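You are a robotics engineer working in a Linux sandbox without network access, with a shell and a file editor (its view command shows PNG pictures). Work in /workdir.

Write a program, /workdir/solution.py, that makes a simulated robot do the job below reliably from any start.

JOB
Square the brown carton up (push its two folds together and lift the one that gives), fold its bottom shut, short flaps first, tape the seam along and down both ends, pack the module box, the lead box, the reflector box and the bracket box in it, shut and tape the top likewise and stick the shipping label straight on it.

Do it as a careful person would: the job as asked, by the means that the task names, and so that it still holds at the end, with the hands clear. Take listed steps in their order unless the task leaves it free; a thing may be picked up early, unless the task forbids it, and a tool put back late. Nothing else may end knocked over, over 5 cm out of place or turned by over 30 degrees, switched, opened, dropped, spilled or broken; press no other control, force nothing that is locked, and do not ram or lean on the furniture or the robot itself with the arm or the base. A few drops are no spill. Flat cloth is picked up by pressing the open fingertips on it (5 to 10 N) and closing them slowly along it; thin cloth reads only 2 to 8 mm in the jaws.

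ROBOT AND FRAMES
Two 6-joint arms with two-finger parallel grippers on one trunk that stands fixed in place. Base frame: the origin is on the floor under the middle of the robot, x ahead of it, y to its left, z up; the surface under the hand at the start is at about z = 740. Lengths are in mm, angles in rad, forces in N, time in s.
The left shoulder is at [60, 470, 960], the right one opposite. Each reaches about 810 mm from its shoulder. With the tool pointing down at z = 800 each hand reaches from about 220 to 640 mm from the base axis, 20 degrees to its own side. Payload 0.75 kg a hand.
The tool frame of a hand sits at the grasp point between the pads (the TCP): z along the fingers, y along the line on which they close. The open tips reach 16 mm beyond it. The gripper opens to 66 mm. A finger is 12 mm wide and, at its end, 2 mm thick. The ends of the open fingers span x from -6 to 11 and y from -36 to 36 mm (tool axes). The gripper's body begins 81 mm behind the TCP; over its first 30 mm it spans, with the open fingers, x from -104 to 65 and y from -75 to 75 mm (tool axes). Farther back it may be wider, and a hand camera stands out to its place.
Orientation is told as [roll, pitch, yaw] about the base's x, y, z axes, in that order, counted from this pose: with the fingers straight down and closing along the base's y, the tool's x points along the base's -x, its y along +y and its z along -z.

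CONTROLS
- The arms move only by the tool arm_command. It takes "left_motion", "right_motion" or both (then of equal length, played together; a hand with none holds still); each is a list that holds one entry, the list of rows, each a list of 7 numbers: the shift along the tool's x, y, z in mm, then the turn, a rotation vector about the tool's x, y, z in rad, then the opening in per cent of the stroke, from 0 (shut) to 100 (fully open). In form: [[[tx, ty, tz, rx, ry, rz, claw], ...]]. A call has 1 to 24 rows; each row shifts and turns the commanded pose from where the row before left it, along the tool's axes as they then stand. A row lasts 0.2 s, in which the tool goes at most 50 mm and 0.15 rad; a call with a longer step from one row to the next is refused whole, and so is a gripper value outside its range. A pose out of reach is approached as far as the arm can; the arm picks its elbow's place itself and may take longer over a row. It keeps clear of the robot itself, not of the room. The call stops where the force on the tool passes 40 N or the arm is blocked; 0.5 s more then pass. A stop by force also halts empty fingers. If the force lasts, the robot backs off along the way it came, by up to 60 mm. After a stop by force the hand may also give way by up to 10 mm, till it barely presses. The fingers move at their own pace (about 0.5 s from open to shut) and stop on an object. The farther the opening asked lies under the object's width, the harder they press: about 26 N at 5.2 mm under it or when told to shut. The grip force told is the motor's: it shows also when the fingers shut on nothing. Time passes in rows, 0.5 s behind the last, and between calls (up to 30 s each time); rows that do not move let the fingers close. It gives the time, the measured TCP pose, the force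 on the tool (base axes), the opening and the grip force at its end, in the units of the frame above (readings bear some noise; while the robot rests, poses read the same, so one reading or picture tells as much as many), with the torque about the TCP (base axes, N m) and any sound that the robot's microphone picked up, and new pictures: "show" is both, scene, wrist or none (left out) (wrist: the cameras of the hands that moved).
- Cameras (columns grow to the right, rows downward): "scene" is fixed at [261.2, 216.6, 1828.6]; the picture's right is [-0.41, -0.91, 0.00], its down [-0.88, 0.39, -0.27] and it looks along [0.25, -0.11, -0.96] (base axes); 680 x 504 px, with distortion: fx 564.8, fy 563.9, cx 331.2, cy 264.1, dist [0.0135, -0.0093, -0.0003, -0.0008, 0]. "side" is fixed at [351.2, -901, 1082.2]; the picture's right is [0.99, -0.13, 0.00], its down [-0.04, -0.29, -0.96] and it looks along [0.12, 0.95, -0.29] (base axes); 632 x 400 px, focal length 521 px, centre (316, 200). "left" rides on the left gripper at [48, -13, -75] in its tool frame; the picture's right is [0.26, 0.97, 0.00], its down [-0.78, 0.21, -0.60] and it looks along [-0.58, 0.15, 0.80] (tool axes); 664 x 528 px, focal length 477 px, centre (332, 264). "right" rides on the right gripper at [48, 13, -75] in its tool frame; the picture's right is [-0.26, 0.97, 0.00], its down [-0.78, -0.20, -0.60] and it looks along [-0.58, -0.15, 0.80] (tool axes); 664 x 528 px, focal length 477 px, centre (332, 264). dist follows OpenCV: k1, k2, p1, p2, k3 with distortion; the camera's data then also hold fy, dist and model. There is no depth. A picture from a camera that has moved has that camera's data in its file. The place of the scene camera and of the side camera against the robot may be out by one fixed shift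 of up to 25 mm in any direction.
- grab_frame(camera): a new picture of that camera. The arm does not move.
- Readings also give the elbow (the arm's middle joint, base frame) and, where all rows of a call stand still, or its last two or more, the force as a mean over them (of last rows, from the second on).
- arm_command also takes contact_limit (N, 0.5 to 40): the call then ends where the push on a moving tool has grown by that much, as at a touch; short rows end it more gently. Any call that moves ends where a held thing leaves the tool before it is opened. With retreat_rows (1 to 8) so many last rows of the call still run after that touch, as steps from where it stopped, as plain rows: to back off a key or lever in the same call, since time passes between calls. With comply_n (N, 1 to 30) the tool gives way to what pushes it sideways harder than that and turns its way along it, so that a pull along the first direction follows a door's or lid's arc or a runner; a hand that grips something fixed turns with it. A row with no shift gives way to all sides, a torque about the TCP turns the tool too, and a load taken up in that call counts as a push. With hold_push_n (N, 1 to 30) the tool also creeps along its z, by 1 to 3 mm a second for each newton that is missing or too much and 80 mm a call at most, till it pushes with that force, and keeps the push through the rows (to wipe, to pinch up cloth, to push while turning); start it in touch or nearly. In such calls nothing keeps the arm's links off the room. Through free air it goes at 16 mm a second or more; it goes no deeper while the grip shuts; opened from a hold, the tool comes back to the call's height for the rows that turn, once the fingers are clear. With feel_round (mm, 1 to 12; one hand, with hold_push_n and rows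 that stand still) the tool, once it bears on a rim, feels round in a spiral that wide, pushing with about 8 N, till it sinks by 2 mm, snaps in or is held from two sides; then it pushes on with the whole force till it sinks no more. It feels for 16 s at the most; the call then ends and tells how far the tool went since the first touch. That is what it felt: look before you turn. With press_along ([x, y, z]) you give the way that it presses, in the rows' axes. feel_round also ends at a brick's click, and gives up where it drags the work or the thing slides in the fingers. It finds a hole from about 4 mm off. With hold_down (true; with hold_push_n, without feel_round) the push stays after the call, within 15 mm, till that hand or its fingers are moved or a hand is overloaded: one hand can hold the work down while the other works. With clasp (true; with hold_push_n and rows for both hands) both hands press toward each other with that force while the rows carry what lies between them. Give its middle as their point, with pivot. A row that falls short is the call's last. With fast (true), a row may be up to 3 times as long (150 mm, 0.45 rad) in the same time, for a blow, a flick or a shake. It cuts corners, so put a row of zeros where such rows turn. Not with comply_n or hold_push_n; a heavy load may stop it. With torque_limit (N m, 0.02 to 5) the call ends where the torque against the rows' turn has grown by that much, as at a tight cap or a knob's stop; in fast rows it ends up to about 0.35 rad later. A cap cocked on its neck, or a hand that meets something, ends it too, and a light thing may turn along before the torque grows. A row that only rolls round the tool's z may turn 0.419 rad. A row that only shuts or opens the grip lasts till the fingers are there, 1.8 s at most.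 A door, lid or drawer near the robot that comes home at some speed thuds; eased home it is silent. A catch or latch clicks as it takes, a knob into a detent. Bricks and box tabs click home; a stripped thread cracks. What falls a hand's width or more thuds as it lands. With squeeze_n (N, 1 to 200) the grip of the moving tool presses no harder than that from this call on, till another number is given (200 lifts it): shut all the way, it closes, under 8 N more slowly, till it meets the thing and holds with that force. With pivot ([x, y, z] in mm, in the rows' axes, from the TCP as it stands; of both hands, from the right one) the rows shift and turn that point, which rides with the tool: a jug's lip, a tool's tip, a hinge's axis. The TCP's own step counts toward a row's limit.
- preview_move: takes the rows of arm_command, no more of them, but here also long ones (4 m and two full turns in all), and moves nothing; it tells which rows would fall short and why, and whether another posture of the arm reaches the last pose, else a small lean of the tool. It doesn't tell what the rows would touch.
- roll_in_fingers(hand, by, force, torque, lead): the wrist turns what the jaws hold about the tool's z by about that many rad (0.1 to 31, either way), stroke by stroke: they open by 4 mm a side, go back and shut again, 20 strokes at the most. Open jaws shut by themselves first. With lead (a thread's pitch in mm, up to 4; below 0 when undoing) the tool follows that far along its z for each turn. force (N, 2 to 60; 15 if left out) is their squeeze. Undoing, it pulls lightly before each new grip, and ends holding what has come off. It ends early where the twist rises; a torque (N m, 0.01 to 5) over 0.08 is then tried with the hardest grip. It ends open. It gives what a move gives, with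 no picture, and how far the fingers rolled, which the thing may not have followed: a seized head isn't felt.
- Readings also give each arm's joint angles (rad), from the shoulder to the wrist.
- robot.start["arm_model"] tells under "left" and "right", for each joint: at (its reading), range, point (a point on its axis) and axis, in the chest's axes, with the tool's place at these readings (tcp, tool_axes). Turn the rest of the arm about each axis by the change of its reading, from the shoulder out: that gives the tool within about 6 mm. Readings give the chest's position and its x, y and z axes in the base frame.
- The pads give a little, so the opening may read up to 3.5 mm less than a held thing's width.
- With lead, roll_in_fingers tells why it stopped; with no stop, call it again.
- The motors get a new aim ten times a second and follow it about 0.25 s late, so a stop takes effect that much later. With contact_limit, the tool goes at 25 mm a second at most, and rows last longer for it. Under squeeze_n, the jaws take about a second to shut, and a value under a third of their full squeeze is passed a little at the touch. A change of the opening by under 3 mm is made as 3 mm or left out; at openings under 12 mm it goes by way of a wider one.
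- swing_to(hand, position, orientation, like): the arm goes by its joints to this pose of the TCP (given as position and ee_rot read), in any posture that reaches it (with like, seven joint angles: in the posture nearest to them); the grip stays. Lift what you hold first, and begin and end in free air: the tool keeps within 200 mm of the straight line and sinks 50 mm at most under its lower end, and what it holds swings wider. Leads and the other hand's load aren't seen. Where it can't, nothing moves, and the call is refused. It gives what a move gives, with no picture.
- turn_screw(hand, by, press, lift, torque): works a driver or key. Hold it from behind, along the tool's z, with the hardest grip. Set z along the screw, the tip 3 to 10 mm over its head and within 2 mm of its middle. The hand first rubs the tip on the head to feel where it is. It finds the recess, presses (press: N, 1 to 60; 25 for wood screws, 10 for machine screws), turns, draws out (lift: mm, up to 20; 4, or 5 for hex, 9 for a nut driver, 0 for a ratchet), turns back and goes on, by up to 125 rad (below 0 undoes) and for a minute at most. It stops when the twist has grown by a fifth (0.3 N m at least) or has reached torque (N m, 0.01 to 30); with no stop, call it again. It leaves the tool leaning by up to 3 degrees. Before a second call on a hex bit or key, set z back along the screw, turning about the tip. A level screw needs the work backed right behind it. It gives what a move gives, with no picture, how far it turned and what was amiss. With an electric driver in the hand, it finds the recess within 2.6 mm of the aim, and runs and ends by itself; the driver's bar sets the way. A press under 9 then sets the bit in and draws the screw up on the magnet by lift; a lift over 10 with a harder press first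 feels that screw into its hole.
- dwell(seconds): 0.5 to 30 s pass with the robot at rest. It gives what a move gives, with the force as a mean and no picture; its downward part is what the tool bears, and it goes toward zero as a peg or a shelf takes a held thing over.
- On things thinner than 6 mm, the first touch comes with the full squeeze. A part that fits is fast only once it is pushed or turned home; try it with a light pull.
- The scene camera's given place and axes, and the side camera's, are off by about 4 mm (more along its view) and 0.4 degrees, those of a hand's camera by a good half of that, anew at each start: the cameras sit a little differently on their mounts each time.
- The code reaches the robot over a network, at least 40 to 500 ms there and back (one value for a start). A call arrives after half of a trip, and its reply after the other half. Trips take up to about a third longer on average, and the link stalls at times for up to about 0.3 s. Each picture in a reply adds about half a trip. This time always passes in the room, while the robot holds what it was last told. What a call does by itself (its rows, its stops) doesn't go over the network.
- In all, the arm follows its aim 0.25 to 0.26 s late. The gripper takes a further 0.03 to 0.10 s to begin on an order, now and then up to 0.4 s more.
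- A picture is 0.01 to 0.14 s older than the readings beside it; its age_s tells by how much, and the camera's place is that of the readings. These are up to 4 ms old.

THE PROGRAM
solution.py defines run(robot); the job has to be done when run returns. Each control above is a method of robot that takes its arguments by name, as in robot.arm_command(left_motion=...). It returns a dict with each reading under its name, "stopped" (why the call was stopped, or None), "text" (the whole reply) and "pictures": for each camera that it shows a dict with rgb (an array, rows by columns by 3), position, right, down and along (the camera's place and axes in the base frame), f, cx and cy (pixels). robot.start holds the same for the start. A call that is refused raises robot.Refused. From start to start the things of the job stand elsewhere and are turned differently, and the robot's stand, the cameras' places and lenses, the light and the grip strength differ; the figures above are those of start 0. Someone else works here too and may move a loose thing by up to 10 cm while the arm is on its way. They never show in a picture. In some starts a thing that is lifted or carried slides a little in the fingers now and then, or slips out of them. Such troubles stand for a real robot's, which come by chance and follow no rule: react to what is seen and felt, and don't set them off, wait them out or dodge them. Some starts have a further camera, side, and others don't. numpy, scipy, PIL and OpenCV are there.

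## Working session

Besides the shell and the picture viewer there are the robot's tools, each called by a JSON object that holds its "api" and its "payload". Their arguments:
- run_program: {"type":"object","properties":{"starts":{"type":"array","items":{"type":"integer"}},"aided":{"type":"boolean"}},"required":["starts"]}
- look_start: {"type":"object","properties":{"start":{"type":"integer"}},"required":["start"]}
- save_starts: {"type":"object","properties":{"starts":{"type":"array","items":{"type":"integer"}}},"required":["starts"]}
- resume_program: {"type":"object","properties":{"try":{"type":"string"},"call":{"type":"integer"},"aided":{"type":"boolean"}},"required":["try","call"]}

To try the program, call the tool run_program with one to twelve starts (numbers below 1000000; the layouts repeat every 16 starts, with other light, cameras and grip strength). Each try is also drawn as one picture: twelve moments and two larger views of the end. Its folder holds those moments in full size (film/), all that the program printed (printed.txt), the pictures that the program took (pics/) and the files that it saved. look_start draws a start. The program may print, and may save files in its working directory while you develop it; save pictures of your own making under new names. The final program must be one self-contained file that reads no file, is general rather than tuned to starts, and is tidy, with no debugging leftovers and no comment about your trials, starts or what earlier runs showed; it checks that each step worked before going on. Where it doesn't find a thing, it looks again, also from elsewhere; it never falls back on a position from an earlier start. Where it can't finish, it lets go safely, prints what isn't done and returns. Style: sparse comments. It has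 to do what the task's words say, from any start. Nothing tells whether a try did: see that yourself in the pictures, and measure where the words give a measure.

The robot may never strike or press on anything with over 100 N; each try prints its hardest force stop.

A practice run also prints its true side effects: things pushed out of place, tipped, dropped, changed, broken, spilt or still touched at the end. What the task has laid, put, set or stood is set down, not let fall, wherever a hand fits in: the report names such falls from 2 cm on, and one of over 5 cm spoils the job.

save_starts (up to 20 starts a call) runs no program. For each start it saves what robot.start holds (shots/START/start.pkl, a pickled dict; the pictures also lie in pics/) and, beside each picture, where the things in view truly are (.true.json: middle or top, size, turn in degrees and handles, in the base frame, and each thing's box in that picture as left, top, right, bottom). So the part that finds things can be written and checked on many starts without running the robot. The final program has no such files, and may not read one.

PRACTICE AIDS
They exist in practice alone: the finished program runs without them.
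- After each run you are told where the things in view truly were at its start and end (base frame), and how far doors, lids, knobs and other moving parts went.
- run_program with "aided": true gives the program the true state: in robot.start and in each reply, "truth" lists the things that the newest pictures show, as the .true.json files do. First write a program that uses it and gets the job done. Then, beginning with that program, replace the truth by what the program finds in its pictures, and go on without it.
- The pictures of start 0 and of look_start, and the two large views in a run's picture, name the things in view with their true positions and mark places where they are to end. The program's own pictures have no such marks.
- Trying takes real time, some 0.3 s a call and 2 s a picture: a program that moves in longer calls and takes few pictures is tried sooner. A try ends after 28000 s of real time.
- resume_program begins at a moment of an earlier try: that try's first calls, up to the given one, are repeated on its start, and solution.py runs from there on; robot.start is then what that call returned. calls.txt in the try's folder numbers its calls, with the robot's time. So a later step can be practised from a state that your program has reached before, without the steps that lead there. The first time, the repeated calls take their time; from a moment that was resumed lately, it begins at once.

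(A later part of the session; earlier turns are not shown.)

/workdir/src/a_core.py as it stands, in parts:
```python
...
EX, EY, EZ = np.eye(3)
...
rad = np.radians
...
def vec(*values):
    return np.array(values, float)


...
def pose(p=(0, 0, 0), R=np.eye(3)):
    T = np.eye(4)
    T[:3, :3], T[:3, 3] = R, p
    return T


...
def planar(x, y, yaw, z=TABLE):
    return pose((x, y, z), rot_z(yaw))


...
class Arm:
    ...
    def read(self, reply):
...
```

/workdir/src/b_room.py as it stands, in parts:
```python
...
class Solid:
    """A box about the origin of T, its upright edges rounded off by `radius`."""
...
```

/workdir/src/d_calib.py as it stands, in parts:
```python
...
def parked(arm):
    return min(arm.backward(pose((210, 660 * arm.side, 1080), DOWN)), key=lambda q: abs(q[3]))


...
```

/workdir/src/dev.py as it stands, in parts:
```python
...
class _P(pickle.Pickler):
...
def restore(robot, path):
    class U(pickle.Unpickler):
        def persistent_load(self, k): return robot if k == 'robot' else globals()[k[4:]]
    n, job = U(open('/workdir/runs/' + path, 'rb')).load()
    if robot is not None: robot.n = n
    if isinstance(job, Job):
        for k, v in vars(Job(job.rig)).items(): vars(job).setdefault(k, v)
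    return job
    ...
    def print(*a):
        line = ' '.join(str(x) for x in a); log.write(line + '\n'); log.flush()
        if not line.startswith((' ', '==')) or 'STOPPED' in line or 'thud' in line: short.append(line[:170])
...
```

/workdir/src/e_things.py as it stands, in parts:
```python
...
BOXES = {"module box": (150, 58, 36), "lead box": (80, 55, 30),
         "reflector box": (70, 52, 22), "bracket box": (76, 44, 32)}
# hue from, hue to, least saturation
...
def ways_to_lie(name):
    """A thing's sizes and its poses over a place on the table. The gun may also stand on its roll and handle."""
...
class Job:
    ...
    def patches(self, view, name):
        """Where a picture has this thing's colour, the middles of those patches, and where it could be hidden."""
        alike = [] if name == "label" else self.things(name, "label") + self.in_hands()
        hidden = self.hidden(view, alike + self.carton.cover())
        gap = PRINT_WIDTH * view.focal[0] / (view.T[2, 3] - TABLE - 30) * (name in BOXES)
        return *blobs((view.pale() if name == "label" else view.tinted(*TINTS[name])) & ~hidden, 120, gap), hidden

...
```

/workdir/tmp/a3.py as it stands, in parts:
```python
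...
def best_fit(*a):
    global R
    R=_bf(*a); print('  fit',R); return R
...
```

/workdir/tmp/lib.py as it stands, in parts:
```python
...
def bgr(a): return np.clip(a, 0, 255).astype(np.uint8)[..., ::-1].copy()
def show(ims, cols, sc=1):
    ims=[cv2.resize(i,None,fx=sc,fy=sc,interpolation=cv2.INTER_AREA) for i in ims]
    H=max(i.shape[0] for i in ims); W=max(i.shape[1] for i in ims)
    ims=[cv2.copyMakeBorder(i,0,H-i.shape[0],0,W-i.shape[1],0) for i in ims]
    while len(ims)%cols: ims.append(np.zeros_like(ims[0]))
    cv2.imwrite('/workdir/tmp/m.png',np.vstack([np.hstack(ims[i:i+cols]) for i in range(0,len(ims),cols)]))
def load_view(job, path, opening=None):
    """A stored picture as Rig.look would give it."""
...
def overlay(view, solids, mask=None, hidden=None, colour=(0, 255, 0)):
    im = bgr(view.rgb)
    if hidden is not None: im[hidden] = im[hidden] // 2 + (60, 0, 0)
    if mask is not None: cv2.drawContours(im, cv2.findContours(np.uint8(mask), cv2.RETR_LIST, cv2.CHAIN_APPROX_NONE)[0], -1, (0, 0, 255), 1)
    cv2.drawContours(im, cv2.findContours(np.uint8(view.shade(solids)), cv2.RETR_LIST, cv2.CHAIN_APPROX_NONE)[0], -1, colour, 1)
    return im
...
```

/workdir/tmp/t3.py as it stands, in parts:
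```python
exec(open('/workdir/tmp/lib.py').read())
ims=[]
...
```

View /workdir/tmp/m.png

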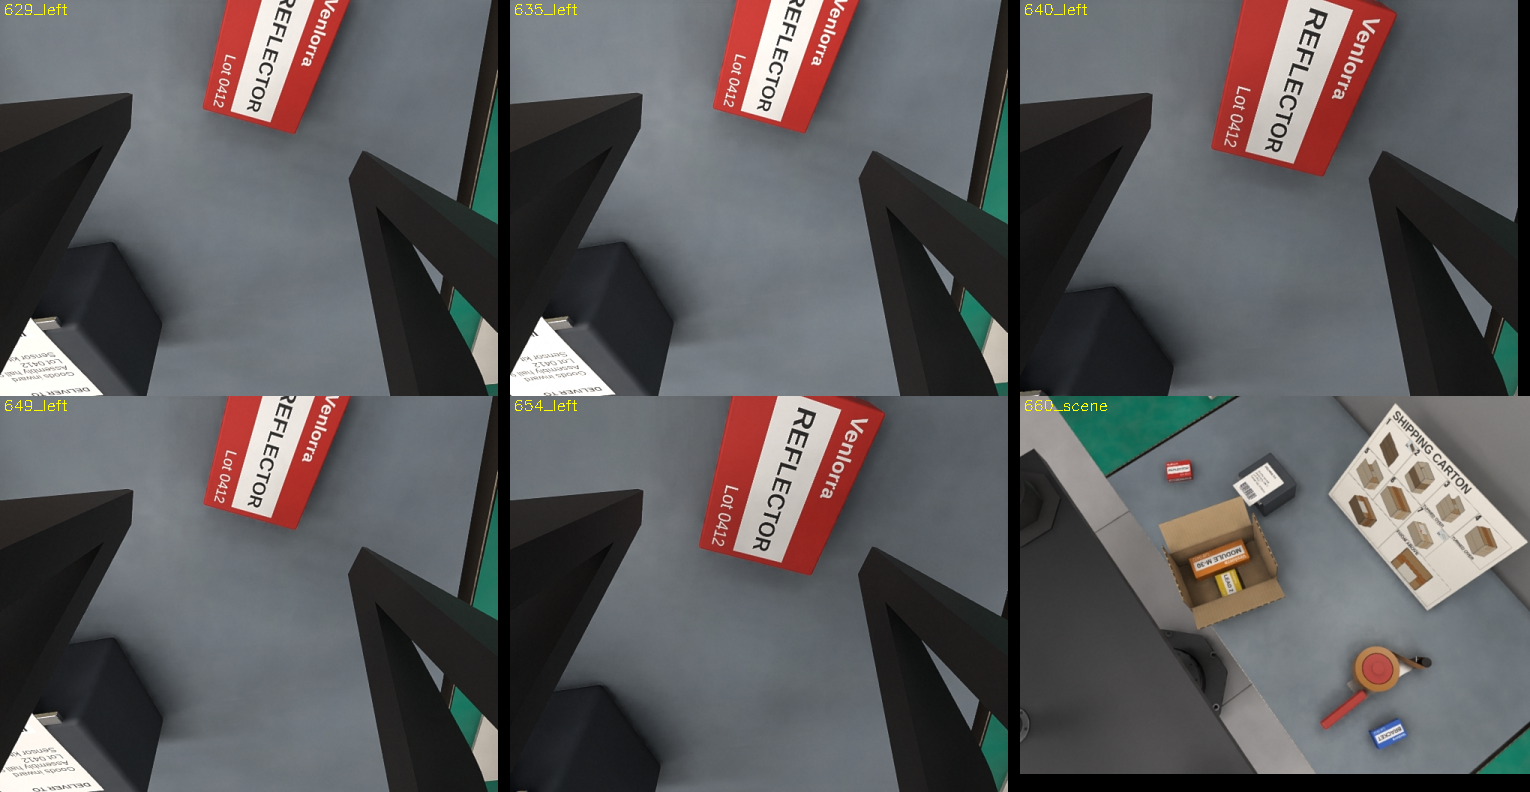

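```bash
cd /workdir && sed -n 1,204p src/c_vision.py
```

```text
# ---------------------------------------------------------------- pictures

class View:
    """A picture with its camera."""

    def __init__(self, picture, white=None, arm=None):
        self.rgb = np.asarray(picture["rgb"], np.float32) * (np.float32(1) if white is None else np.float32(white))
        self.T = camera_pose(picture)
        self.focal = vec(picture["f"], picture.get("fy", picture["f"]))
        self.centre = vec(picture["cx"], picture["cy"])
        self.dist = picture.get("dist")
        self.arm, self.opening, self.q = arm, arm and arm.width, None

    def project(self, points, T=None):
        Q = apply(inv(self.T if T is None else T), points)
        u = Q[..., :2] / np.maximum(Q[..., 2:], 1.0)
        if self.dist is not None:
            k1, k2, p1, p2, k3 = self.dist
            x, y = u[..., :1], u[..., 1:]
            r = np.minimum(x * x + y * y, 1.5)
            u = u * (1 + r * (k1 + r * (k2 + r * k3))) + np.concatenate(
                [2 * p1 * x * y + p2 * (r + 2 * x * x), p1 * (r + 2 * y * y) + 2 * p2 * x * y], -1)
        return u * self.focal + self.centre

    def rays(self, pixels):
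        u = (np.asarray(pixels, float) - self.centre) / self.focal
        if self.dist is not None:
            u = cv2.undistortPoints(u.reshape(-1, 1, 2), np.eye(3), np.asarray(self.dist, float)).reshape(u.shape)
        return np.concatenate([u, np.ones_like(u[..., :1])], -1) @ self.T[:3, :3].T

    def on_plane(self, pixels, z):
        d = self.rays(pixels)
        return self.T[:3, 3] + d * (z - self.T[2, 3]) / d[..., 2:]

    def sample(self, image, pixels, outside=0):
        g = np.clip(pixels, -9, 9000).astype(np.float32)
        return cv2.remap(image, g[..., 0], g[..., 1], cv2.INTER_LINEAR, borderValue=outside)

    def flatten(self, frame, xs, ys, image=None):
        """The picture as it falls on the frame's xy plane; rows go with xs, columns with ys."""
        X, Y = np.meshgrid(xs, ys, indexing="ij")
        return self.sample(self.rgb if image is None else image,
                           self.project(apply(frame, np.stack([X, Y, 0 * X], -1))))

    def warmth(self):
        return (self.rgb[..., 0] - self.rgb[..., 2]) / (self.rgb.sum(2) + 40)

    def brightness(self):
        return np.log(self.rgb.sum(2) + 30)

    def colours(self):
        """Hue (-30 to 330 degrees), saturation and value."""
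        h, s, v = cv2.split(cv2.cvtColor(cv2.GaussianBlur(self.rgb, (0, 0), 0.6) / 255, cv2.COLOR_RGB2HSV))
        return (h + 30) % 360 - 30, s, v

    def tinted(self, low, high, saturation):
        h, s, v = self.colours()
        return (h > low) & (h < high) & (s > saturation) & (v > 0.12)

    def pale(self):
        _, s, v = self.colours()
        return (s < 0.16) & (v > 0.68)

    def cover(self, bodies):
        """Where convex bodies, given by their corners, lie in the picture."""
        mask = np.zeros(self.rgb.shape[:2], np.uint8)
        for corners in bodies:
            depth = apply(inv(self.T), corners)[:, 2] - 15
            i, j = np.nonzero((depth[:, None] > 0) & (depth < 0))
            cuts = corners[i] + (corners[j] - corners[i]) * (depth[i] / (depth[i] - depth[j]))[:, None]
            if depth.max() > 0:
                pixels = self.project(np.vstack([corners[depth > 0], cuts]))
                cv2.fillConvexPoly(mask, cv2.convexHull(np.int32(np.round(pixels * 16))), 1, shift=4)
        return mask > 0

    def shade(self, solids):
        return self.cover(solid.corners() for solid in solids)

    def fingers(self):
        """Where a hand's own fingers fill its picture."""
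        if not self.arm:
            return np.zeros(self.rgb.shape[:2], bool)
        points = apply(self.T @ inv(self.arm.mount), finger_points(self.opening))
        near = grown(self.cover([points[0::2], points[1::2]]), 6)
        dark = (self.rgb.sum(2) < 190) & (np.abs(self.warmth()) < 0.06) & grown(near, 70)
        return near | grown(cv2.morphologyEx(np.uint8(dark), cv2.MORPH_OPEN, np.ones((15, 15))), 4)


def grown(mask, by):
    return cv2.dilate(mask.astype(np.uint8), np.ones((2 * by + 1, 2 * by + 1))) > 0


def blobs(mask, least, gap=0):
    """The mask with its larger patches filled out to their hulls, and the patches' middles.
    Parts that lie within the gap of each other make one patch."""
    filled, middles = np.zeros(mask.shape, np.uint8), []
    closed = cv2.morphologyEx(mask.astype(np.uint8), cv2.MORPH_CLOSE, np.ones((5, 5)))
    parts = [part for part in cv2.findContours(closed, cv2.RETR_EXTERNAL, cv2.CHAIN_APPROX_SIMPLE)[0]
             if cv2.contourArea(cv2.convexHull(part)) > least / 4]
    groups = cv2.connectedComponents(np.uint8(grown(cv2.drawContours(filled.copy(), parts, -1, 1, -1), int(gap / 2))))[1]
    labels = [groups[part[0, 0, 1], part[0, 0, 0]] for part in parts]
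    for label in set(labels):
        hull = cv2.convexHull(np.vstack([part for part, its in zip(parts, labels) if its == label]))
        m = cv2.moments(hull)
        if m["m00"] > least:
            cv2.fillConvexPoly(filled, hull, 1)
            middles.append(vec(m["m10"], m["m01"]) / m["m00"])
    return filled > 0, middles


def agreement(view, solids, mask, hidden):
    """How well the solids cover the mask about them, and how much of them is in sight."""
    model = view.shade(solids)
    seen = model & ~hidden
    either = seen | (mask & ~hidden & grown(model, 4 + int(np.sqrt(model.sum()) / 8)))
    whole = np.vstack([view.project(solid.corners()) for solid in solids])
    framed = np.clip(whole, 0, mask.shape[::-1])
    inside = np.divide(*(cv2.contourArea(cv2.convexHull(np.float32(u))) + 1 for u in (framed, whole)))
    return (seen & mask).sum() / (either.sum() + 1), inside * seen.sum() / (model.sum() + 1)


def contour_of(view, solids, hidden):
    """The solids' outer contour as weights on their corners, with its normals."""
    corners = [view.project(solid.corners()) for solid in solids]
    total, first = sum(len(u) for u in corners), 0
    weights, normals = [np.zeros((0, total))], [np.zeros((0, 2))]
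    for u in corners:
        hull = cv2.convexHull(np.float32(u), returnPoints=False).ravel()
        for i, j in zip(hull, np.roll(hull, -1)):
            n = int(min(np.linalg.norm(u[j] - u[i]) / 3 + 0.6, 60))
            if n:
                w = np.zeros((n, total))
                w[:, first + j] = (np.arange(n) + 0.5) / n
                w[:, first + i] = 1 - w[:, first + j]
                weights.append(w)
                normals.append([unit((u[j] - u[i])[::-1] * (1, -1))] * n)
        first += len(u)
    weights, normals = np.vstack(weights), np.vstack(normals)
    outside = weights @ np.vstack(corners) + 2.5 * normals
    covered = map_coordinates(np.uint8(view.shade(solids) | hidden), outside.T[::-1], order=0, cval=1)
    return weights[covered == 0], normals[covered == 0]


def fit_outline(view, mask, hidden, shape, guess, spread):
    """The values for which the solids of shape(values) have the mask's outline."""
    gap = np.subtract(*(cv2.distanceTransform(np.uint8(m), cv2.DIST_L2, 5) for m in (~mask, mask)))
    gap = np.clip(gap - 0.5 * np.sign(gap), -500, 500)
    x, spread = vec(*guess), vec(*spread)

    def pixels(values):
        return view.project(np.vstack([solid.corners() for solid in shape(values)]))

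    for scale in (24, 16, 12, 8, 6, 4, 3, 2, 1.5, 1.2, 1.2):
        weights, normals = contour_of(view, shape(x), hidden)
        u = pixels(x)
        off = map_coordinates(gap, (weights @ u).T[::-1], order=1, mode="nearest")
        J = np.column_stack([(weights @ (pixels(x + 0.01 * step) - u) * normals).sum(1) * 100
                             for step in np.diag(spread)])
        w = 0.5 / (1 + (off / scale) ** 2) / max(1, scale / 3)
        x = x - spread * np.linalg.solve(J.T * w @ J + np.eye(len(x)), J.T @ (w * off) + (x - guess) / spread)
    return x


def best_fit(view, mask, hidden, shape, guesses, spread, fits=2):
    """Fits from the likeliest guesses. Gives the agreement, the share in sight and the values."""
    ranked = sorted(guesses, key=lambda x: -np.prod(agreement(view, shape(x), mask, hidden)))
    fitted = [fit_outline(view, mask, hidden, shape, guess, spread) for guess in ranked[:fits]]
    found = [(*agreement(view, shape(x), mask, hidden), x) for x in fitted]
    return max(found, key=lambda f: f[0] * f[1] ** 0.25, default=(0.0, 0.0, None))


def outline(segments, spacing):
    """Points, directions and kinds along (from, to, kind) segments."""
    P, D, K = [], [], []
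    for a, b, kind in segments:
        a, b = vec(*a), vec(*b)
        n = max(2, int(np.linalg.norm(b - a) / spacing) + 1)
        P.append(np.linspace(a, b, n))
        D += [unit(b - a)] * n
        K += [kind] * n
    return np.vstack(P), np.array(D), np.array(K)


def search(view, T, P, D, reach, score, hidden):
    """Seeks the best score across each point's line. Gives which were found, where, and the normals."""
    u = view.project(P, T)
    t = view.project(P + D, T) - u
    t /= np.linalg.norm(t, axis=1, keepdims=True) + 1e-9
    n = np.column_stack([t[:, 1], -t[:, 0]])
    s = np.arange(-reach - 8, reach + 9)
    grid = u[:, None] + n[:, None] * s[None, :, None]

    def profile(image, outside=0):
        return np.mean([view.sample(image, grid + k * t[:, None], outside) for k in (-3, -1.5, 0, 1.5, 3)], 0)

    value = score(profile)
    value[cv2.dilate((profile(hidden, 1) > 0).astype(np.uint8), np.ones((1, 5))) > 0] = 0
    value[:, :8] = value[:, -8:] = 0
    i = value.argmax(1).clip(1, len(s) - 2)
    a, b, c = (value[np.arange(len(P)), i + k] for k in (-1, 0, 1))
    offset = s[i] + 0.5 * (a - c) / (a - 2 * b + c - 1e-9)
    return (b > 1) & (a > 0) & (c > 0), u + n * offset[:, None], n
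```

```bash
cd /workdir && cat > tmp/t7.py <<'E'
exec(open('/workdir/tmp/lib.py').read())
job = restore(None, '126_start136/ck_12_pack.pkl')
print(job.sizes['reflector box'])
for a in job.rig.arms: a.aim = parked(a); a.joints = parked(a)
v = load_view(job, '126_start136/pics/660_scene.png')
name='reflector box'
job.places.pop(name, None)
mask, middles, hidden = job.patches(v, name)
ims=[]
for size, lie in ways_to_lie(name):
    shape=lambda x: [Solid(planar(*x) @ lie, size)]
    starts=[vec(466,368,rad(y)) for y in range(-90,90,30)]
    fit, share, x = best_fit(v, mask, hidden, shape, starts, (30,30,0.5), 3)
    print(size, fit, share, x*(1,1,57.3))
    ims.append(overlay(v, shape(x), mask, hidden)[70:130,180:250])
ims.append(overlay(v, [Solid(planar(466,368,rad(-28))@pose(11*EZ),(70,52,22))], None, hidden)[70:130,180:250])
ims.append(bgr(v.rgb)[70:130,180:250])
show([cv2.resize(i,None,fx=6,fy=6,interpolation=cv2.INTER_NEAREST) for i in ims],3,1)
E
python3 tmp/t7.py
```

```text
[70. 22. 52.]
[70. 52. 22.] 0.8462311557788945 0.9989949748743718 [467.4 371.3 -29.6]
[70. 22. 52.] 0.8968957871396895 0.998849252013809 [464.7 361.6 -27.3]
[52. 22. 70.] 0.7421383647798742 0.998780487804878 [465.4 354.3 -37.4]
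```

View /workdir/tmp/m.png

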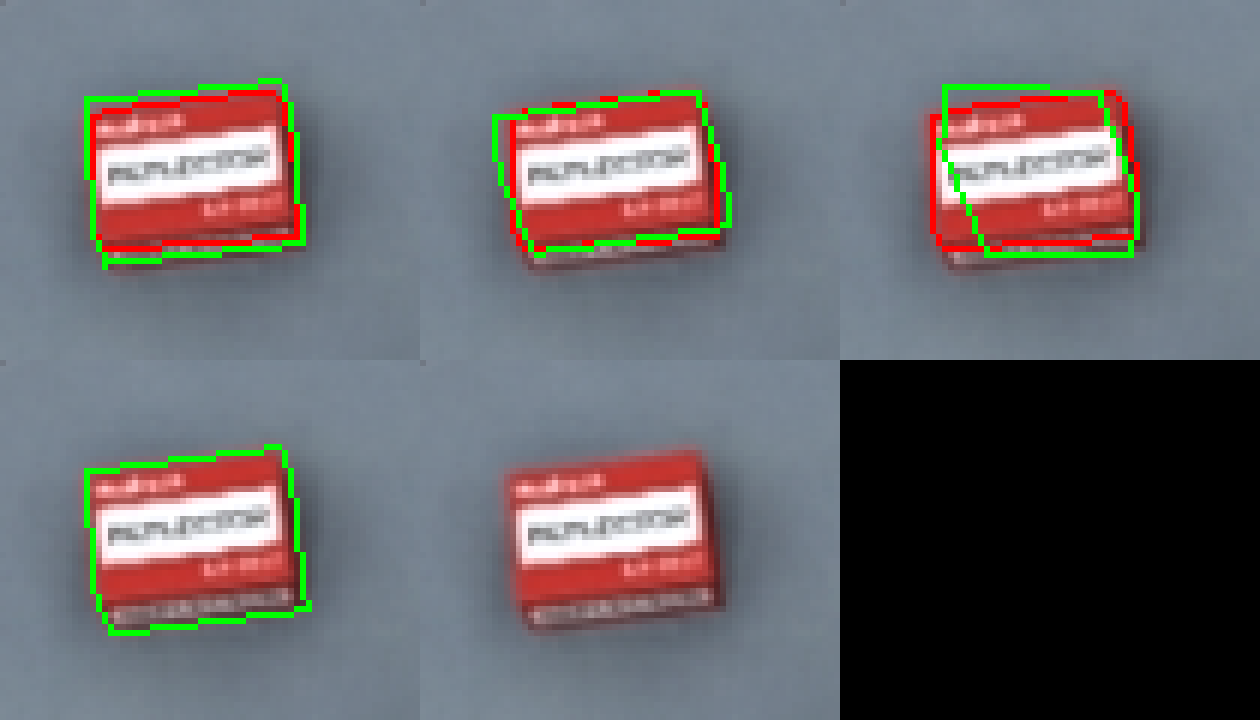

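```bash
cd /workdir && cat src/j_label.py; tail -22 runs/126_start122/log.txt; ls runs/126_start122/pics | tail -40 | grep png | tr '\n' ' '
```

```text
# ---------------------------------------------------------------- the label

LABEL_END = LABEL[0] / 2
PINCH = vec(13 - LABEL_END, 0, 0)
DROOP = rad(11)
DABS = [(s, 0) for s in (30, 49, 12, -5, -22, -37, -51)] + [(s * way, 27 * way) for way in (1, -1) for s in range(-50, 51, 20)]


def pinching(up, tilt):
    return lower_finger(0, 90 - tilt, up, 0)[0]


def plan_peel(job, carton):
    """The left hand's way onto the label's free end and off the feeder with it, and its hold on the label."""
    label, options = job.places["label"], []
    for up in (1, -1):
        for turn in (0, 20, -20):
            for tilt in (14, 20, 26):
                spots = [((-45, 0, 12), tilt), ((-25, 0, 0), tilt), ((0, 0, 0), tilt), ((0, 0, 12), tilt + 4),
                         ((4, 0, 40), 32), ((-10, 0, 100), 32)]
                poses = [label @ tip_at(PINCH + d, rot_z(rad(turn)) @ pinching(up, t)) for d, t in spots]
                held = label @ pose(PINCH, rot_y(rad(tilt) + DROOP)) @ pose(-PINCH)
                options.append((tilt / 20 + abs(turn) / 10, poses, (poses, inv(held) @ poses[2])))
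    return choose(job.rig.left, options, np.vstack([BODY, finger_points(26)]), job.solids("label") + [carton.bulk(), TOP], 12)


def laying(spot, hold):
    """The left hand's way down with the label: the far end touches first and the hand swings about it."""
    first = spot @ pose((LABEL_END, 0, 0), rot_y(rad(26) + DROOP)) @ pose((-LABEL_END, 0, 0)) @ hold
    reach = LABEL_END - PINCH[0] - 2
    arc = [spot[:3, :3] @ (reach * vec(-np.cos(a), 0, np.sin(a))) for a in np.linspace(rad(26) + DROOP, rad(4), 12)]
    return [shifted(first, 40 * EZ)] + [shifted(first, point - arc[0]) for point in arc]


def plan_press(job, spot, solids=()):
    options = []
    for azimuth in (130, 100, 160, 70):
        for tilt in (25, 35):
            for roll in (0, 180):
                R = stance(azimuth, tilt, roll)
                poses = [spot @ touch(vec(*point, 0), EZ, R) for point in DABS]
                poses.insert(0, shifted(poses[0], 50 * EZ))
                if not solids or room(poses[:2], SHUT_HAND, solids) > 18:
                    options.append((tilt / 40, poses, poses))
    return rate(job.rig.right, options, SHUT_HAND, job.solids("label"))


def plan_label(job, carton, hold):
    """On which half of the top the label goes, and both hands' ways there."""
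    def plan(spot):
        way = laying(spot, hold)
        beside = Solid(carton.top() @ pose((0, 0, -55)), (2 * END, WIDTH + 6, 106))
        cost, _, posture = rate(job.rig.left, [(0, way + [shifted(way[-1], spot[:3, :3] @ (-50, 0, 30))], None)],
                                BODY, job.solids("label") + [beside, TOP], 15)
        more, *pressing = plan_press(job, spot, hand_solids(way[-1], 12))
        return cost + more, (cost + more, spot, posture, pressing)

    top = carton.facing_away().top()
    return cheapest(plan, [(0, top @ pose((0, y, 0), rot_z(yaw))) for y in (31, -31) for yaw in (0, np.pi)])


def peel_label(job):
    rig, arm = job.rig, job.rig.left
    arrange(job, lambda carton: plan_label(job, carton, plan_peel(job, carton)[0][1])[0] / 2, (-40, -55, -25, -70))
    (poses, hold), posture = plan_peel(job, job.carton)
    job.go(arm, posture, 26)
    job.glance()
    rig.move(arm, poses[1], step=8)
    rig.settle(arm, within=1.0)
    rig.move(arm, poses[2], step=5)
    rig.grip(arm, 0)
    rig.move(arm, *poses[3:], step=4, turn=0.04)
    job.take_up(arm, "label", hold)
    job.loose.remove("label")


def sight_label(job, T):
    """The label's pose near T, shifted and turned in its own plane, or None."""
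    view = job.rig.look()
    hands = [solid for arm in job.rig.arms for solid in arm_solids(arm)]
    hidden = view.shade(hands + board_plate(job.board))
    fit, share, x = best_fit(view, blobs(view.pale() & ~hidden, 300)[0], hidden,
                             lambda v: [Solid(T @ planar(*v, 0), LABEL)], [np.zeros(3)], (8, 8, 0.2))
    return T @ planar(*x, 0) if fit > 0.8 and share > 0.45 else None


def lay_label(job):
    rig = job.rig
    left, right = rig.arms
    hold = job.held[left][1]
    _, spot, posture, (pressing, press_posture) = plan_label(job, job.carton, hold)
    job.go(left, posture)
    rig.settle(left)
    job.glance()
    seen = sight_label(job, left.place() @ inv(hold))
    if seen is None:
        job.let_go(left)
        job.loose.append("label")
        raise Failed("the label is not in the fingers")
    way = laying(spot, inv(seen) @ left.place())
    rig.move(left, *way[:2], step=6)
    rig.play({left: way[2:]})
    job.let_go(left)
    job.label = spot
    job.go(right, press_posture, 0)
    rig.move(right, shifted(pressing[1], 8 * EZ), step=12)
    rig.move(right, pressing[1], step=3)
    right.load = [(10 * EZ, TIP)]
    rig.play({right: [pressing[1]] * 2})
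    lower = way[-1][:3, 1] * np.sign(way[-1][2, 1])
    rig.play({left: [shifted(way[-1], lower * opening / 2) for opening in (4, 8, 12, 12, 12)]}, {left: [12] * 5})
    rig.move(left, shifted(left.goal(), spot[:3, :3] @ (-22, 0, 1)), step=3)
    rig.move(left, shifted(left.goal(), spot[:3, :3] @ (-30, 0, 30)), step=8)
    lift_off(rig, right)


def press_label(job):
    rig, arm = job.rig, job.rig.right
    _, poses, posture = plan_press(job, job.label)
    job.go(arm, posture, 0)
    rig.move(arm, shifted(poses[1], 8 * EZ), step=12)
    dab = [(7, 0), (3, 0), (0, 9), (0, 9), (1, 0), (7, 0)]
    rig.play({arm: [shifted(T, up * EZ) for T in poses[1:] for up, _ in dab]},
             loads={arm: [[(push * EZ, TIP)] for _ in DABS for _, push in dab]})
    lift_off(rig, arm)


def stick_label(job):
    left = job.rig.left
    job.survey(wanted=["label"] * ("label" in job.loose))
    if "label" in job.loose:
        peel_label(job)
    if left in job.held:
        lay_label(job)
    job.park(left)
    press_label(job)
    job.survey()
    top = job.carton.top()
    spots = [top @ pose((0, y, 0)) for y in (31, -31)]
    seen = [inv(top) @ T for T in (sight_label(job, spot) for spot in spots) if T is not None]
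    check(seen and abs(wrap(heading(seen[0]), np.pi)) < rad(5), "the label does not lie straight on the carton")
== ck_17_tape_seam: call 767 t 1980 cpu 71
  survey [773] [401.  -8.] az -39 103 th 90 short 88 long 90 | true [([353.0, -65.0, 792.0], 141.0, 90)]
  glance [779] | true [401.  -5. 792.] az -39 axis [  0   0 100] th 90 bb=90 bt=90 ft=90 lt=90 rb=90 rt=90
  glance [793] | true [401.  -5. 792.] az -39 axis [  0   0 100] th 90 bb=90 bt=90 ft=90 lt=90 rb=90 rt=90
  survey [824] [401.  -8.] az -39 103 th 90 short 88 long 90 | true [([353.0, -64.0, 792.0], 141.0, 90)]
stick label: the label does not lie straight on the carton
    misses left [-0.6 -0.6  5.3] F [0.7, 0.8, 0.4] w 12.1 right [-0.2  0.2 -0.9] F [4.0, -4.1, 2.2] w 0.0
  survey [827] [401.  -8.] az -39 103 th 90 short 88 long 90 | true [([353.0, -64.0, 792.0], 141.0, 90)]
  survey [842] [401.  -8.] az -39 103 th 90 short 88 long 90 | true [([353.0, -64.0, 792.0], 141.0, 90)]
stick label: the label does not lie straight on the carton
    misses left [-0.9 -1.   6. ] F [0.8, 0.0, -0.6] w 12.1 right [ 0.2  0.1 -0.7] F [6.0, -4.4, 2.6] w 0.0
  survey [845] [401.  -8.] az -39 103 th 90 short 88 long 90 | true [([353.0, -64.0, 792.0], 141.0, 90)]
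  survey [860] [401.  -8.] az -39 103 th 90 short 88 long 90 | true [([353.0, -64.0, 792.0], 141.0, 90)]
stick label: the label does not lie straight on the carton
    misses left [-0.9 -1.   6.3] F [0.3, 0.3, 0.0] w 12.1 right [-0.1 -0.1 -0.1] F [4.0, -5.4, 3.5] w 0.0
  survey [863] [401.  -8.] az -39 103 th 90 short 88 long 90 | true [([353.0, -64.0, 792.0], 141.0, 90)]
  survey [878] [401.  -7.] az -39 103 th 90 short 88 long 90 | true [([353.0, -64.0, 792.0], 141.0, 90)]
stick label: the label does not lie straight on the carton
    misses left [-0.9 -1.   6.4] F [0.1, -0.2, -0.3] w 12.1 right [ 0.1  0.4 -0.4] F [5.0, -4.9, 3.6] w 0.0
GAVE UP Failed('the label does not lie straight on the carton') ['stick_label:3042', 'check:23']
== ck_failed: call 880 t 2226 cpu 74
end [882] | true [([353.0, -64.0, 792.0], 141.0, 90)]
822_scene.png 836_scene.png 837_scene.png 867_scene.png 868_scene.png 869_scene.png 870_scene.png 885_scene.png 886_scene.png 887_scene.png 888_scene.png 903_scene.png 904_scene.png 905_scene.png 906_scene.png 921_scene.png 922_scene.png 923_scene.png 924_scene.png 925_side.png 
```

```bash
cd /workdir && sed -n '/ck_06/,/ck_07/p' runs/126_start115/log.txt; sed -n 1,296p src/h_tape.py
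```

```text
== ck_06_fold_long_flaps: call 261 t 679 cpu 27
  survey [268] [403.  14.] az -38 177 th 90 short 88 long 55 | true [([355.0, -45.0, 866.0], -38.0, 90)]
  glance [273] | true [403.  14. 866.] az -38 axis [   0    0 -100] th 89 bb=53 bt=2 fb=53 lb=88 rb=88
  glance [283] | true [403.  14. 866.] az -38 axis [   0    0 -100] th 89 bb=53 fb=53 lb=88 rb=88
   #291 arm_command: heard: rip
   #296 arm_command: heard: rip
   #297 arm_command: heard: rip
   #303 arm_command: heard: rip
   #304 arm_command: heard: rip, rip, rip
   #317 arm_command: heard: rip, rip, rip
   #321 arm_command: heard: rip
   #323 arm_command: heard: rip
   #328 arm_command: heard: rip
   #329 arm_command: heard: rip
   #331 arm_command: heard: snap
   gun centre in nominal gun frame [ 4.7 -1.1  0.1] w 21.8 tilt 104
  survey [348] [402.  11.] az -38 177 th 90 short 88 long 77 | true [([353.0, -48.0, 866.0], -38.0, 90)]
tape seam: the tape does not run along the seam and down both ends
    misses left [-0.9  0.2 -1.3] F [2.6, 3.6, 2.5] w 0.0 right [-0.  -0.2 -0.6] F [5.1, -4.1, 1.9] w 45.6
  survey [350] [402.  11.] az -38 177 th 90 short 88 long 77 | true [([353.0, -48.0, 866.0], -38.0, 90)]
  glance [354] | true [402.  12. 866.] az -38 axis [   0    0 -100] th 88 bb=90 fb=90 lb=90 rb=90
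  glance [364] | true [400.  15. 866.] az -38 axis [   0    0 -100] th 88 bb=90 fb=90 lb=90 rb=90
   #373 arm_command: heard: rip
   #379 arm_command: heard: rip
   #380 arm_command: heard: rip
   #385 arm_command: heard: rip
   #386 arm_command: heard: rip, rip, rip
   #399 arm_command: heard: rip, rip, rip
   #403 arm_command: heard: rip
   #407 arm_command: heard: rip
   #411 arm_command: heard: snap
   gun centre in nominal gun frame [ 6.3 -1.  -2.1] w 21.8 tilt 103
  survey [429] [401.  16.] az -38 177 th 90 short 88 long 77 | true [([352.0, -43.0, 866.0], -38.0, 90)] tape gun [ 495.8 -156.2    2.5]
tape seam: the tape does not run along the seam and down both ends
    misses left [-0.6 -0.3 -1.4] F [2.6, 4.4, 2.2] w 0.0 right [-0.4 -0.2 -0.7] F [4.5, -4.5, 2.6] w 45.6
  survey [431] [401.  16.] az -38 177 th 90 short 88 long 77 | true [([352.0, -43.0, 866.0], -38.0, 90)]
  glance [435] | true [400.  17. 866.] az -37 axis [   0    0 -100] th 88 bb=90 fb=90 lb=90 rb=90
  glance [445] | true [401.  17. 866.] az -37 axis [   0    0 -100] th 88 bb=90 fb=90 lb=90 rb=90
   #454 arm_command: heard: rip
   #459 arm_command: heard: rip
   #460 arm_command: heard: rip
   #465 arm_command: heard: rip
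   #466 arm_command: heard: rip, rip, rip
   #479 arm_command: heard: rip, rip, rip
   #483 arm_command: heard: rip
   #485 arm_command: heard: rip
   #490 arm_command: heard: rip
   #491 arm_command: heard: rip
   #493 arm_command: heard: snap
   gun centre in nominal gun frame [ 6.4 -1.3 -0.2] w 21.8 tilt 104
  survey [511] [401.  16.] az -38 177 th 90 short 88 long 76 | true [([352.0, -44.0, 866.0], -37.0, 90)] tape gun [ 499.3 -148.5    2.1]
tape seam: the tape does not run along the seam and down both ends
    misses left [-1.5 -0.3 -1.4] F [2.9, 3.8, 2.0] w 0.0 right [ 0.2 -0.1 -0.5] F [4.3, -5.6, 2.6] w 45.6
  survey [513] [401.  16.] az -38 177 th 90 short 88 long 76 | true [([352.0, -44.0, 866.0], -37.0, 90)]
  glance [520] | true [400.  16. 866.] az -37 axis [   0    0 -100] th 88 bb=90 fb=90 lb=90 rb=90
  survey [528] [347.  15.] az -29 177 th 90 short 88 long 76 | true [([307.0, -51.0, 866.0], -29.0, 90)]
  glance [533] | true [346.  16. 866.] az -29 axis [   0    0 -100] th 88 bb=90 fb=90 lb=90 rb=90
  glance [544] | true [346.  16. 866.] az -29 axis [   0    0 -100] th 88 bb=90 fb=90 lb=90 rb=90
   #551 arm_command: heard: rip
   #556 arm_command: heard: rip
   #557 arm_command: heard: rip
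   #562 arm_command: heard: rip
   #563 arm_command: heard: rip, rip, rip
   #574 arm_command: heard: rip, rip, rip
   #577 arm_command: heard: rip
   #579 arm_command: heard: rip
   #583 arm_command: heard: rip
   #584 arm_command: heard: rip
   #586 arm_command: heard: snap
   gun centre in nominal gun frame [ 5.8 -1.6 -1.8] w 21.8 tilt 103
  survey [604] [347.  15.] az -29 177 th 90 short 88 long 74 | true [([308.0, -51.0, 866.0], -29.0, 90)]
== ck_07_tape_seam: call 616 t 1245 cpu 41


# ---------------------------------------------------------------- taping

END = LENGTH / 2 + CARD_THICK
TAPING_AZIMUTHS = (-28, -36, -20, -44)


def stretch(*keys):
    """Rows from key to key; each key ends with the number of rows that lead to it."""
    return [keys[0][:-1]] + [row for a, b in zip(keys, keys[1:]) for row in np.linspace(a[:-1], b[:-1], b[-1] + 1)[1:]]


# The roller's track: along the seam, over the carton's top, the gun's pitch, the shares of the hand's lead and of its push
# on an end wall, and the push down.
TO_FAR_END = stretch((END + 36, 30, 100, 0, 0, 0, 0), (END + 30, -48, 128, 0, 0, 0, 7), (END + 14, -48, 130, 0, 0, 0, 3))
UP_THE_END = stretch((END + 12, -48, 130, 1, 1, 0, 0), (END + 12, -9, 130, 1, 1, 0, 7))
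OFF_THE_END = stretch((END + 12, -9, 130, 1, 1, 0, 0), (END + 12, -9, 130, 0.2, 0.55, 0, 5), (END + 15, -2, 128, 0, 0, 0, 3),
                      (END + 14, 42, 103, 0, 0, 0, 7))
ONTO_THE_TOP = stretch((END + 8, 42, 100, 0, 0, 0, 0), (END - 16, 38, 84, 0, 0, 0, 6), (END - 16, 18, 81, 0, 0, 0, 5),
                       (END - 16, 13, 81, 0, 0, 9, 4))
FIRST_HALF = stretch((END - 22, 11, 83, 0, 0, 10, 0), (END - 40, 11, 88, 0, 0, 10, 3), (0, 11, 88, 0, 0, 10, 12))
SECOND_HALF = stretch((-5, 11, 88, 0, 0, 10, 0), (-END + 20, 11, 86, 0, 0, 10, 14), (-END + 3, 11, 86, 0, 0, 9, 6),
                      (-END + 3, 20, 86, 0, 0, 0, 3), (-END - 12, 24, 60, 0, 0, 0, 6), (-END - 24, 12, 30, 0, 0, 0, 7),
                      (-END - 22, -13, 20, 0, 0, 0, 4), (-END - 14, -13, 20, 0, 0, 0, 2))
DOWN_THE_END = stretch((-END - 12, -13, 20, -1, -1, 0, 0), (-END - 12, -46, 32, -1, -1, 0, 6))
CUT = stretch((-END - 12, -46, 32, -1, -1, 0, 0), (-END - 12, -46, 32, -0.2, -0.55, 0, 5), (-END - 20, -42, 37, 0, 0, 0, 3),
              (-END - 26, -5, 55, 0, 0, 0, 6), (-END - 45, 30, 76, 0, 0, 0, 6), (-END - 85, 50, 85, 0, 0, 0, 5))
# How far the fingers stand open when the handle is levered round in them by so many degrees.
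PRY_ANGLES = np.arange(0.0, 40)
PRY_WIDTHS = 21.8 / np.cos(rad(PRY_ANGLES)) + 12 * np.tan(rad(PRY_ANGLES))


def gun_axes(azimuth, pitch):
    return rot_z(rad(azimuth)) @ rot_x(np.pi / 2) @ rot_z(-rad(pitch))


def gun_at(carton, s, z, pitch, lead=0.0):
    """The gun's pose with its roller at s along the seam and z over the shut flaps, turned on about the grip by the lead."""
    grip = GUN_HOLD[:3, 3]
    return carton.top() @ pose((s, 0, z), gun_axes(0, pitch)) @ pose(grip - ROLLER, rot_z(-rad(lead))) @ pose(-grip)


def track_of(carton, hold):
    steps = (TO_FAR_END + UP_THE_END + OFF_THE_END + FIRST_HALF + SECOND_HALF + DOWN_THE_END + CUT)[::4] + CUT[-1:]
    return [gun_at(carton, *step[:3], 22 * step[3]) @ hold for step in steps]


def outreach(arm, poses):
    """How far out from the shoulder the wrist gets; far out, the shoulder cannot lift the gun."""
    return max(np.linalg.norm((apply(T, (0, 0, -HAND)) - arm.shoulder)[:2]) for T in poses)


def plan_track(job, carton, hold, spare=0.0):
    arm, poses = job.rig.right, track_of(carton, hold)
    points = np.vstack([BODY, apply(inv(hold), GUN_POINTS)])
    cost, _, posture = rate(arm, [(0, poses, None)], points, job.solids("tape gun") + [PLATE], 25, bend=-1)
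    reach = outreach(arm, poses)
    check(reach < 535 - spare, "the seam is too far for the tape gun")
    return cost + max(0.0, reach - 490) / 20, posture


def raising(lying, azimuth, slide):
    """The gun's way from lying to hanging nose down. While it is flat, the table bears its nose, which slides back."""
    nose = ROLLER - GUN_LEVEL * EZ
    first = lying @ pose(nose)
    last, way = pose(first[:3, 3] - slide * lying[:3, 0], gun_axes(azimuth, 70)), []
    for t in np.linspace(0, 1, 33):
        T = blend(first, last, t) @ pose(-nose)
        lift = TABLE - apply(T, GUN_POINTS)[:, 2].min() - 2 + 500 * max(0, t - 0.8)
        way.append(shifted(T, lift * EZ))
    return way


def plan_gun(job, carton, spare=0.0):
    """The right hand's way with the gun. It takes the handle aslant, so that the wrist need not flip afterwards."""
    options, lying, grip = [], job.places["tape gun"], GUN_HOLD[:3, 3]
    for slant, turn, slide in product((11, 15), (-20, 0, -40, 20), (70, 130, 190)):
        first = lying @ pose(grip + EZ, rot_x(rad(slant))) @ pose(-grip)
        way = [T @ GUN_HOLD for T in [first] + raising(first, np.degrees(heading(lying)) + turn, slide)]
        cost = (slant - 11) / 8 + abs(turn + 20) / 60 + slide / 400 + max(0.0, outreach(job.rig.right, way[8:]) - 440) / 40
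        options.append((cost, reaching(way[0])[:2] + way[1::4], way))
    points = np.vstack([BODY, finger_points(GUN_OPENING), apply(inv(GUN_HOLD), GUN_POINTS)])
    return rate(job.rig.right, options, points, job.solids("tape gun") + [carton.bulk(spare)], 20, bend=-1)


def straddle(carton, R, fold, out=0.0):
    """Open fingertips on both long flaps, one on each side of the seam, and their opening."""
    _, y, z = apply(inv(carton.place) @ carton.flap(0, fold), (-CARD_THICK / 2, 0, 56))
    return carton.place @ tip_at((-75, 0, z + out + 6 * abs(R[2, 0])), R), 2 * y


def plan_straddle(job, carton):
    axes = [(abs(tilt - 35) / 20 + roll / 900, stance(0, tilt, roll)) for tilt in (35, 25, 45) for roll in (0, 180)]
    options = [(cost, [straddle(carton, R, *key)[0] for key in ((50, 45), (90, 0))], R) for cost, R in axes]
    return rate(job.rig.left, options, OPEN_HAND, job.solids())


def plan_steady(job, carton):
    """The left fingertips on the flap beside the seam, out of the gun's way."""
    options = []
    for azimuth in (-90, -75, -60):
        for s in (0, -30):
            poses = [carton.place @ touch(vec(s, 58, carton.level + CARD_THICK / 2), EZ, stance(azimuth, 40, 180), out)
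                     for out in (50, 0)]
            options.append(((90 + azimuth) / 60 - s / 100, poses, poses[1]))
    return rate(job.rig.left, options, SHUT_HAND, job.solids())


def taping_cost(job, carton, spare=1.0):
    """How hard it is to tape the carton at this place; with spare, it may also end up a little off it."""
    shut = carton.facing_away().but(short=90.0, long=50.0)
    check(abs(azimuth_of(shut.place[:3, 0]) + 32) < 23 - 5 * spare, "the seam lies askew for the tape gun")
    cost = plan_track(job, shut, GUN_HOLD, 8 * spare)[0] + plan_straddle(job, shut)[0] + plan_steady(job, shut)[0]
    plan_gun(job, shut, 9 * spare)
    return cost


def take_gun(job):
    arm, lying = job.rig.right, job.places["tape gun"]
    _, way, posture = plan_gun(job, job.carton)
    pinch_gun(job, way[0], posture)
    hold = inv(pose((4.5, -2, 1.5), rot_y(rad(1.5)))) @ GUN_HOLD
    job.take_up(arm, "tape gun", hold)
    job.way_back[arm] = [lying] + [T @ inv(hold) for T in way[1:]], GUN_OPENING
    job.rig.play({arm: way[1:]})
    job.check_grip(arm)


def sight_roller(job, loose_end=True):
    """Sees with the left camera where the roller hangs, and corrects the hold for the gun's twist."""
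    rig, arm = job.rig, job.rig.right
    rig.settle(arm, within=3)
    job.check_grip(arm)
    hold, view = job.held[arm][1], rig.look(rig.left)
    gun = arm.place() @ inv(hold)
    facing = pose(apply(gun, ROLLER), np.column_stack([EZ, gun[:3, 2], np.cross(EZ, gun[:3, 2])]))
    leeway = 40.0 * loose_end
    tape = view.flatten(facing, np.arange(-22 - leeway, 11 + leeway), np.arange(-106.0, 107), np.float32(view.tinted(12, 48, 0.5)))
    shape = np.full((33, 73), -0.4, np.float32)
    shape[:10], shape[10:, 12:-12] = -1.2 * loose_end, 1
    score = cv2.matchTemplate(tape, shape, cv2.TM_CCORR) / (shape > 0).sum()
    up, aside = np.unravel_index(score.argmax(), score.shape) - vec(leeway, 70)
    twist = pose(GUN_HOLD[:3, 3], rot_y(-aside / (ROLLER - GUN_HOLD[:3, 3])[0])) @ pose(-GUN_HOLD[:3, 3])
    if score.max() > 0.55:
        job.take_up(arm, "tape gun", inv(twist) @ hold)
    check(score.max() > 0.55 and abs(up) < 18 and apart(job.held[arm][1], GUN_HOLD)[1] < rad(12), "the gun has slid in the fingers")


def roll_along(job, steps, lead=0.0, push=0.0, rise=0.0, shift=0.0):
    arm, carton = job.rig.right, job.carton
    hold = job.held[arm][1]
    job.rig.play({arm: [gun_at(carton, s + shift, z + rise * abs(share), pitch, lead * share) @ hold for s, z, pitch, share, *_ in steps]},
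                 loads={arm: [[(carton.place[:3, :3] @ (push * share, 0, down), apply(inv(hold), ROLLER))]
                              for *_, share, down in steps]})


def pry_of(arm):
    return np.interp(arm.width, PRY_WIDTHS, PRY_ANGLES)


def roller_at(job, way=0):
    """Where the roller is over the carton's top; way tells which way round the handle may be levered."""
    arm, grip = job.rig.right, GUN_HOLD[:3, 3]
    gun = arm.place() @ inv(job.held[arm][1]) @ pose(grip, rot_z(rad(way * pry_of(arm))))
    return apply(inv(job.carton.top()) @ gun, ROLLER - grip)


def press_wall(job, step, within, harder=0, lead=0.0, push=0.0, rise=0.0):
    """Presses the roller on an end wall at the step's height. That levers the fingers open, which gauges the push;
    the hand turns on by the same angle, its lead. Gives the lead, the push and the rise that it takes."""
    arm, last, firm = job.rig.right, -np.inf, False
    enough = np.interp(arm.squeeze, (21, 33), (13, 5)) + harder
    for _ in range(14):
        pried, (s, _, z) = pry_of(arm), roller_at(job, step[3])
        check(abs(s) > END - 4, "the roller has not met the end of the carton")
        firm, low = firm or pried > enough or push > 13 + harder / 2, step[1] - z
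        if firm and abs(low) < within:
            break
        if not firm:
            if pried < last + 2.5 and (push or abs(low) < 6):
                push += 1.5 + 1.5 * (not push)
            rise, lead, last = rise - 1.6 * (pried + 1 - lead), pried + 1, pried
        rise = np.clip(rise + 0.6 * low, -30, 30)
        roll_along(job, [step], lead, push, rise)
    return lead, push, rise


def lift_off(rig, arm):
    arm.load = []
    rig.move(arm, arm.goal() @ pose((0, 0, -15)), step=5)
    rig.move(arm, arm.goal() @ pose((0, 0, -40)))


def press_flaps(job):
    """Holds both long flaps down with the left fingertips."""
    rig, arm, carton = job.rig, job.rig.left, job.carton
    _, R, posture = plan_straddle(job, carton)
    job.go(arm, posture, STROKE)
    job.glance()
    steps = [(50, out) for out in (32, 20, 10, 0)] + [(fold, 0) for fold in (*range(53, 91, 3), 90, 90)]
    poses, openings = zip(*(straddle(carton, R, *step) for step in steps))
    rig.play({arm: poses}, {arm: openings}, {arm: [[(np.interp(fold, [53, 90], [0, 14]) * EZ, TIP)] for fold, _ in steps]})
    arm.load = [(14 * EZ, TIP)]
    check(abs(arm.miss()[2]) < 7, "the long flaps do not lie down")
    job.carton = carton.but(long=90.0)


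def start_strip(job):
    """Rolls the tape up the far end, where it is heard to come off the roll. Tells how far out that end was felt."""
    rig, arm = job.rig, job.rig.right
    job.go(arm, plan_track(job, job.carton, job.held[arm][1])[1])
    for harder in (0, 4, 8):
        sight_roller(job)
        rig.heard = ""
        roll_along(job, TO_FAR_END)
        pressing = press_wall(job, UP_THE_END[0], 12, harder)
        roll_along(job, UP_THE_END, *pressing)
        pressing = press_wall(job, UP_THE_END[-1], 4, harder, *pressing)
        stuck, out = "rip" in rig.heard, roller_at(job, 1)[0] - UP_THE_END[-1][0]
        rig.heard = ""
        roll_along(job, OFF_THE_END[:None if stuck else 8], *pressing)
        if stuck:
            return out
        rig.move(arm, *(gun_at(job.carton, *step[:3]) @ job.held[arm][1] for step in TO_FAR_END[7::-7]), step=15)
    raise Failed("the tape does not take on the carton")


def land_roller(job, out):
    """Sets the roller on the top just behind the edge, and corrects the hold for the gun's creep along its handle."""
    arm = job.rig.right
    sight_roller(job, loose_end=False)
    for farther in (0, 8):
        roll_along(job, ONTO_THE_TOP, shift=min(out, 0) - farther)
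        z = roller_at(job)[2]
        if z > -2 and pry_of(arm) < 8:
            return job.take_up(arm, "tape gun", pose((11 - z, 0, 0)) @ job.held[arm][1])
        roll_along(job, OFF_THE_END[8:])
    raise Failed("the roller has not got on to the carton")


def finish_strip(job):
    """Rolls the tape down the near end, again and harder if it is not heard to take, and cuts it.
    Tells whether it has stayed in one piece."""
    rig, whole = job.rig, True
    for harder in (0, 4, 8):
        whole, rig.heard = whole and "snap" not in rig.heard, ""
        pressing = press_wall(job, DOWN_THE_END[0], 7, harder)
        whole = whole and "snap" not in rig.heard
        roll_along(job, DOWN_THE_END, *pressing)
        pressing = press_wall(job, DOWN_THE_END[-1], 8, harder, *pressing)
        if "rip" in rig.heard or harder == 8:
            break
        roll_along(job, CUT[:8] + stretch((*CUT[8], 0), (*SECOND_HALF[-3], 5), (*SECOND_HALF[-1], 2)), *pressing)
    roll_along(job, CUT, *pressing)
    return whole


def steady_carton(job):
    """Shifts the left hand from the seam to the flap beside it."""
    rig, arm = job.rig, job.rig.left
    lift_off(rig, arm)
    _, steady, posture = plan_steady(job, job.carton)
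    job.go(arm, posture, 0)
    rig.move(arm, shifted(steady, 8 * EZ), step=12)
    rig.move(arm, steady, step=3)
    arm.load = [(14 * EZ, TIP)]
    rig.play({arm: [steady] * 2})


def withdraw_gun(job):
    """Takes the gun back over the carton, leaning it so that the wrist keeps off its dead point."""
    arm, (s, _, z) = job.rig.right, roller_at(job)
    out = np.copysign(max(abs(s), (END + 50) * (z < 0)), s)
    job.rig.move(arm, *(job.carton.top() @ pose((s, 0, z), rot_x(rad(tilt)) @ gun_axes(0, 85)) @ pose(-ROLLER) @ job.held[arm][1]
                        for s, z, tilt in ((out, z + 5, 0), (out, 75, 12), (END, 75, 12))), step=18)


def lay_tape(job):
    """One strip up the far end, along the seam and down the near end. Tells whether it has stayed in one piece."""
    rig = job.rig
    left, right = rig.arms
    press_flaps(job)
    try:
        land_roller(job, start_strip(job))
        roll_along(job, FIRST_HALF)
        steady_carton(job)
        roll_along(job, SECOND_HALF)
        return finish_strip(job)
    finally:
        if right in job.held:
            withdraw_gun(job)
        lift_off(rig, left)
        job.carton.long = 50.0
```

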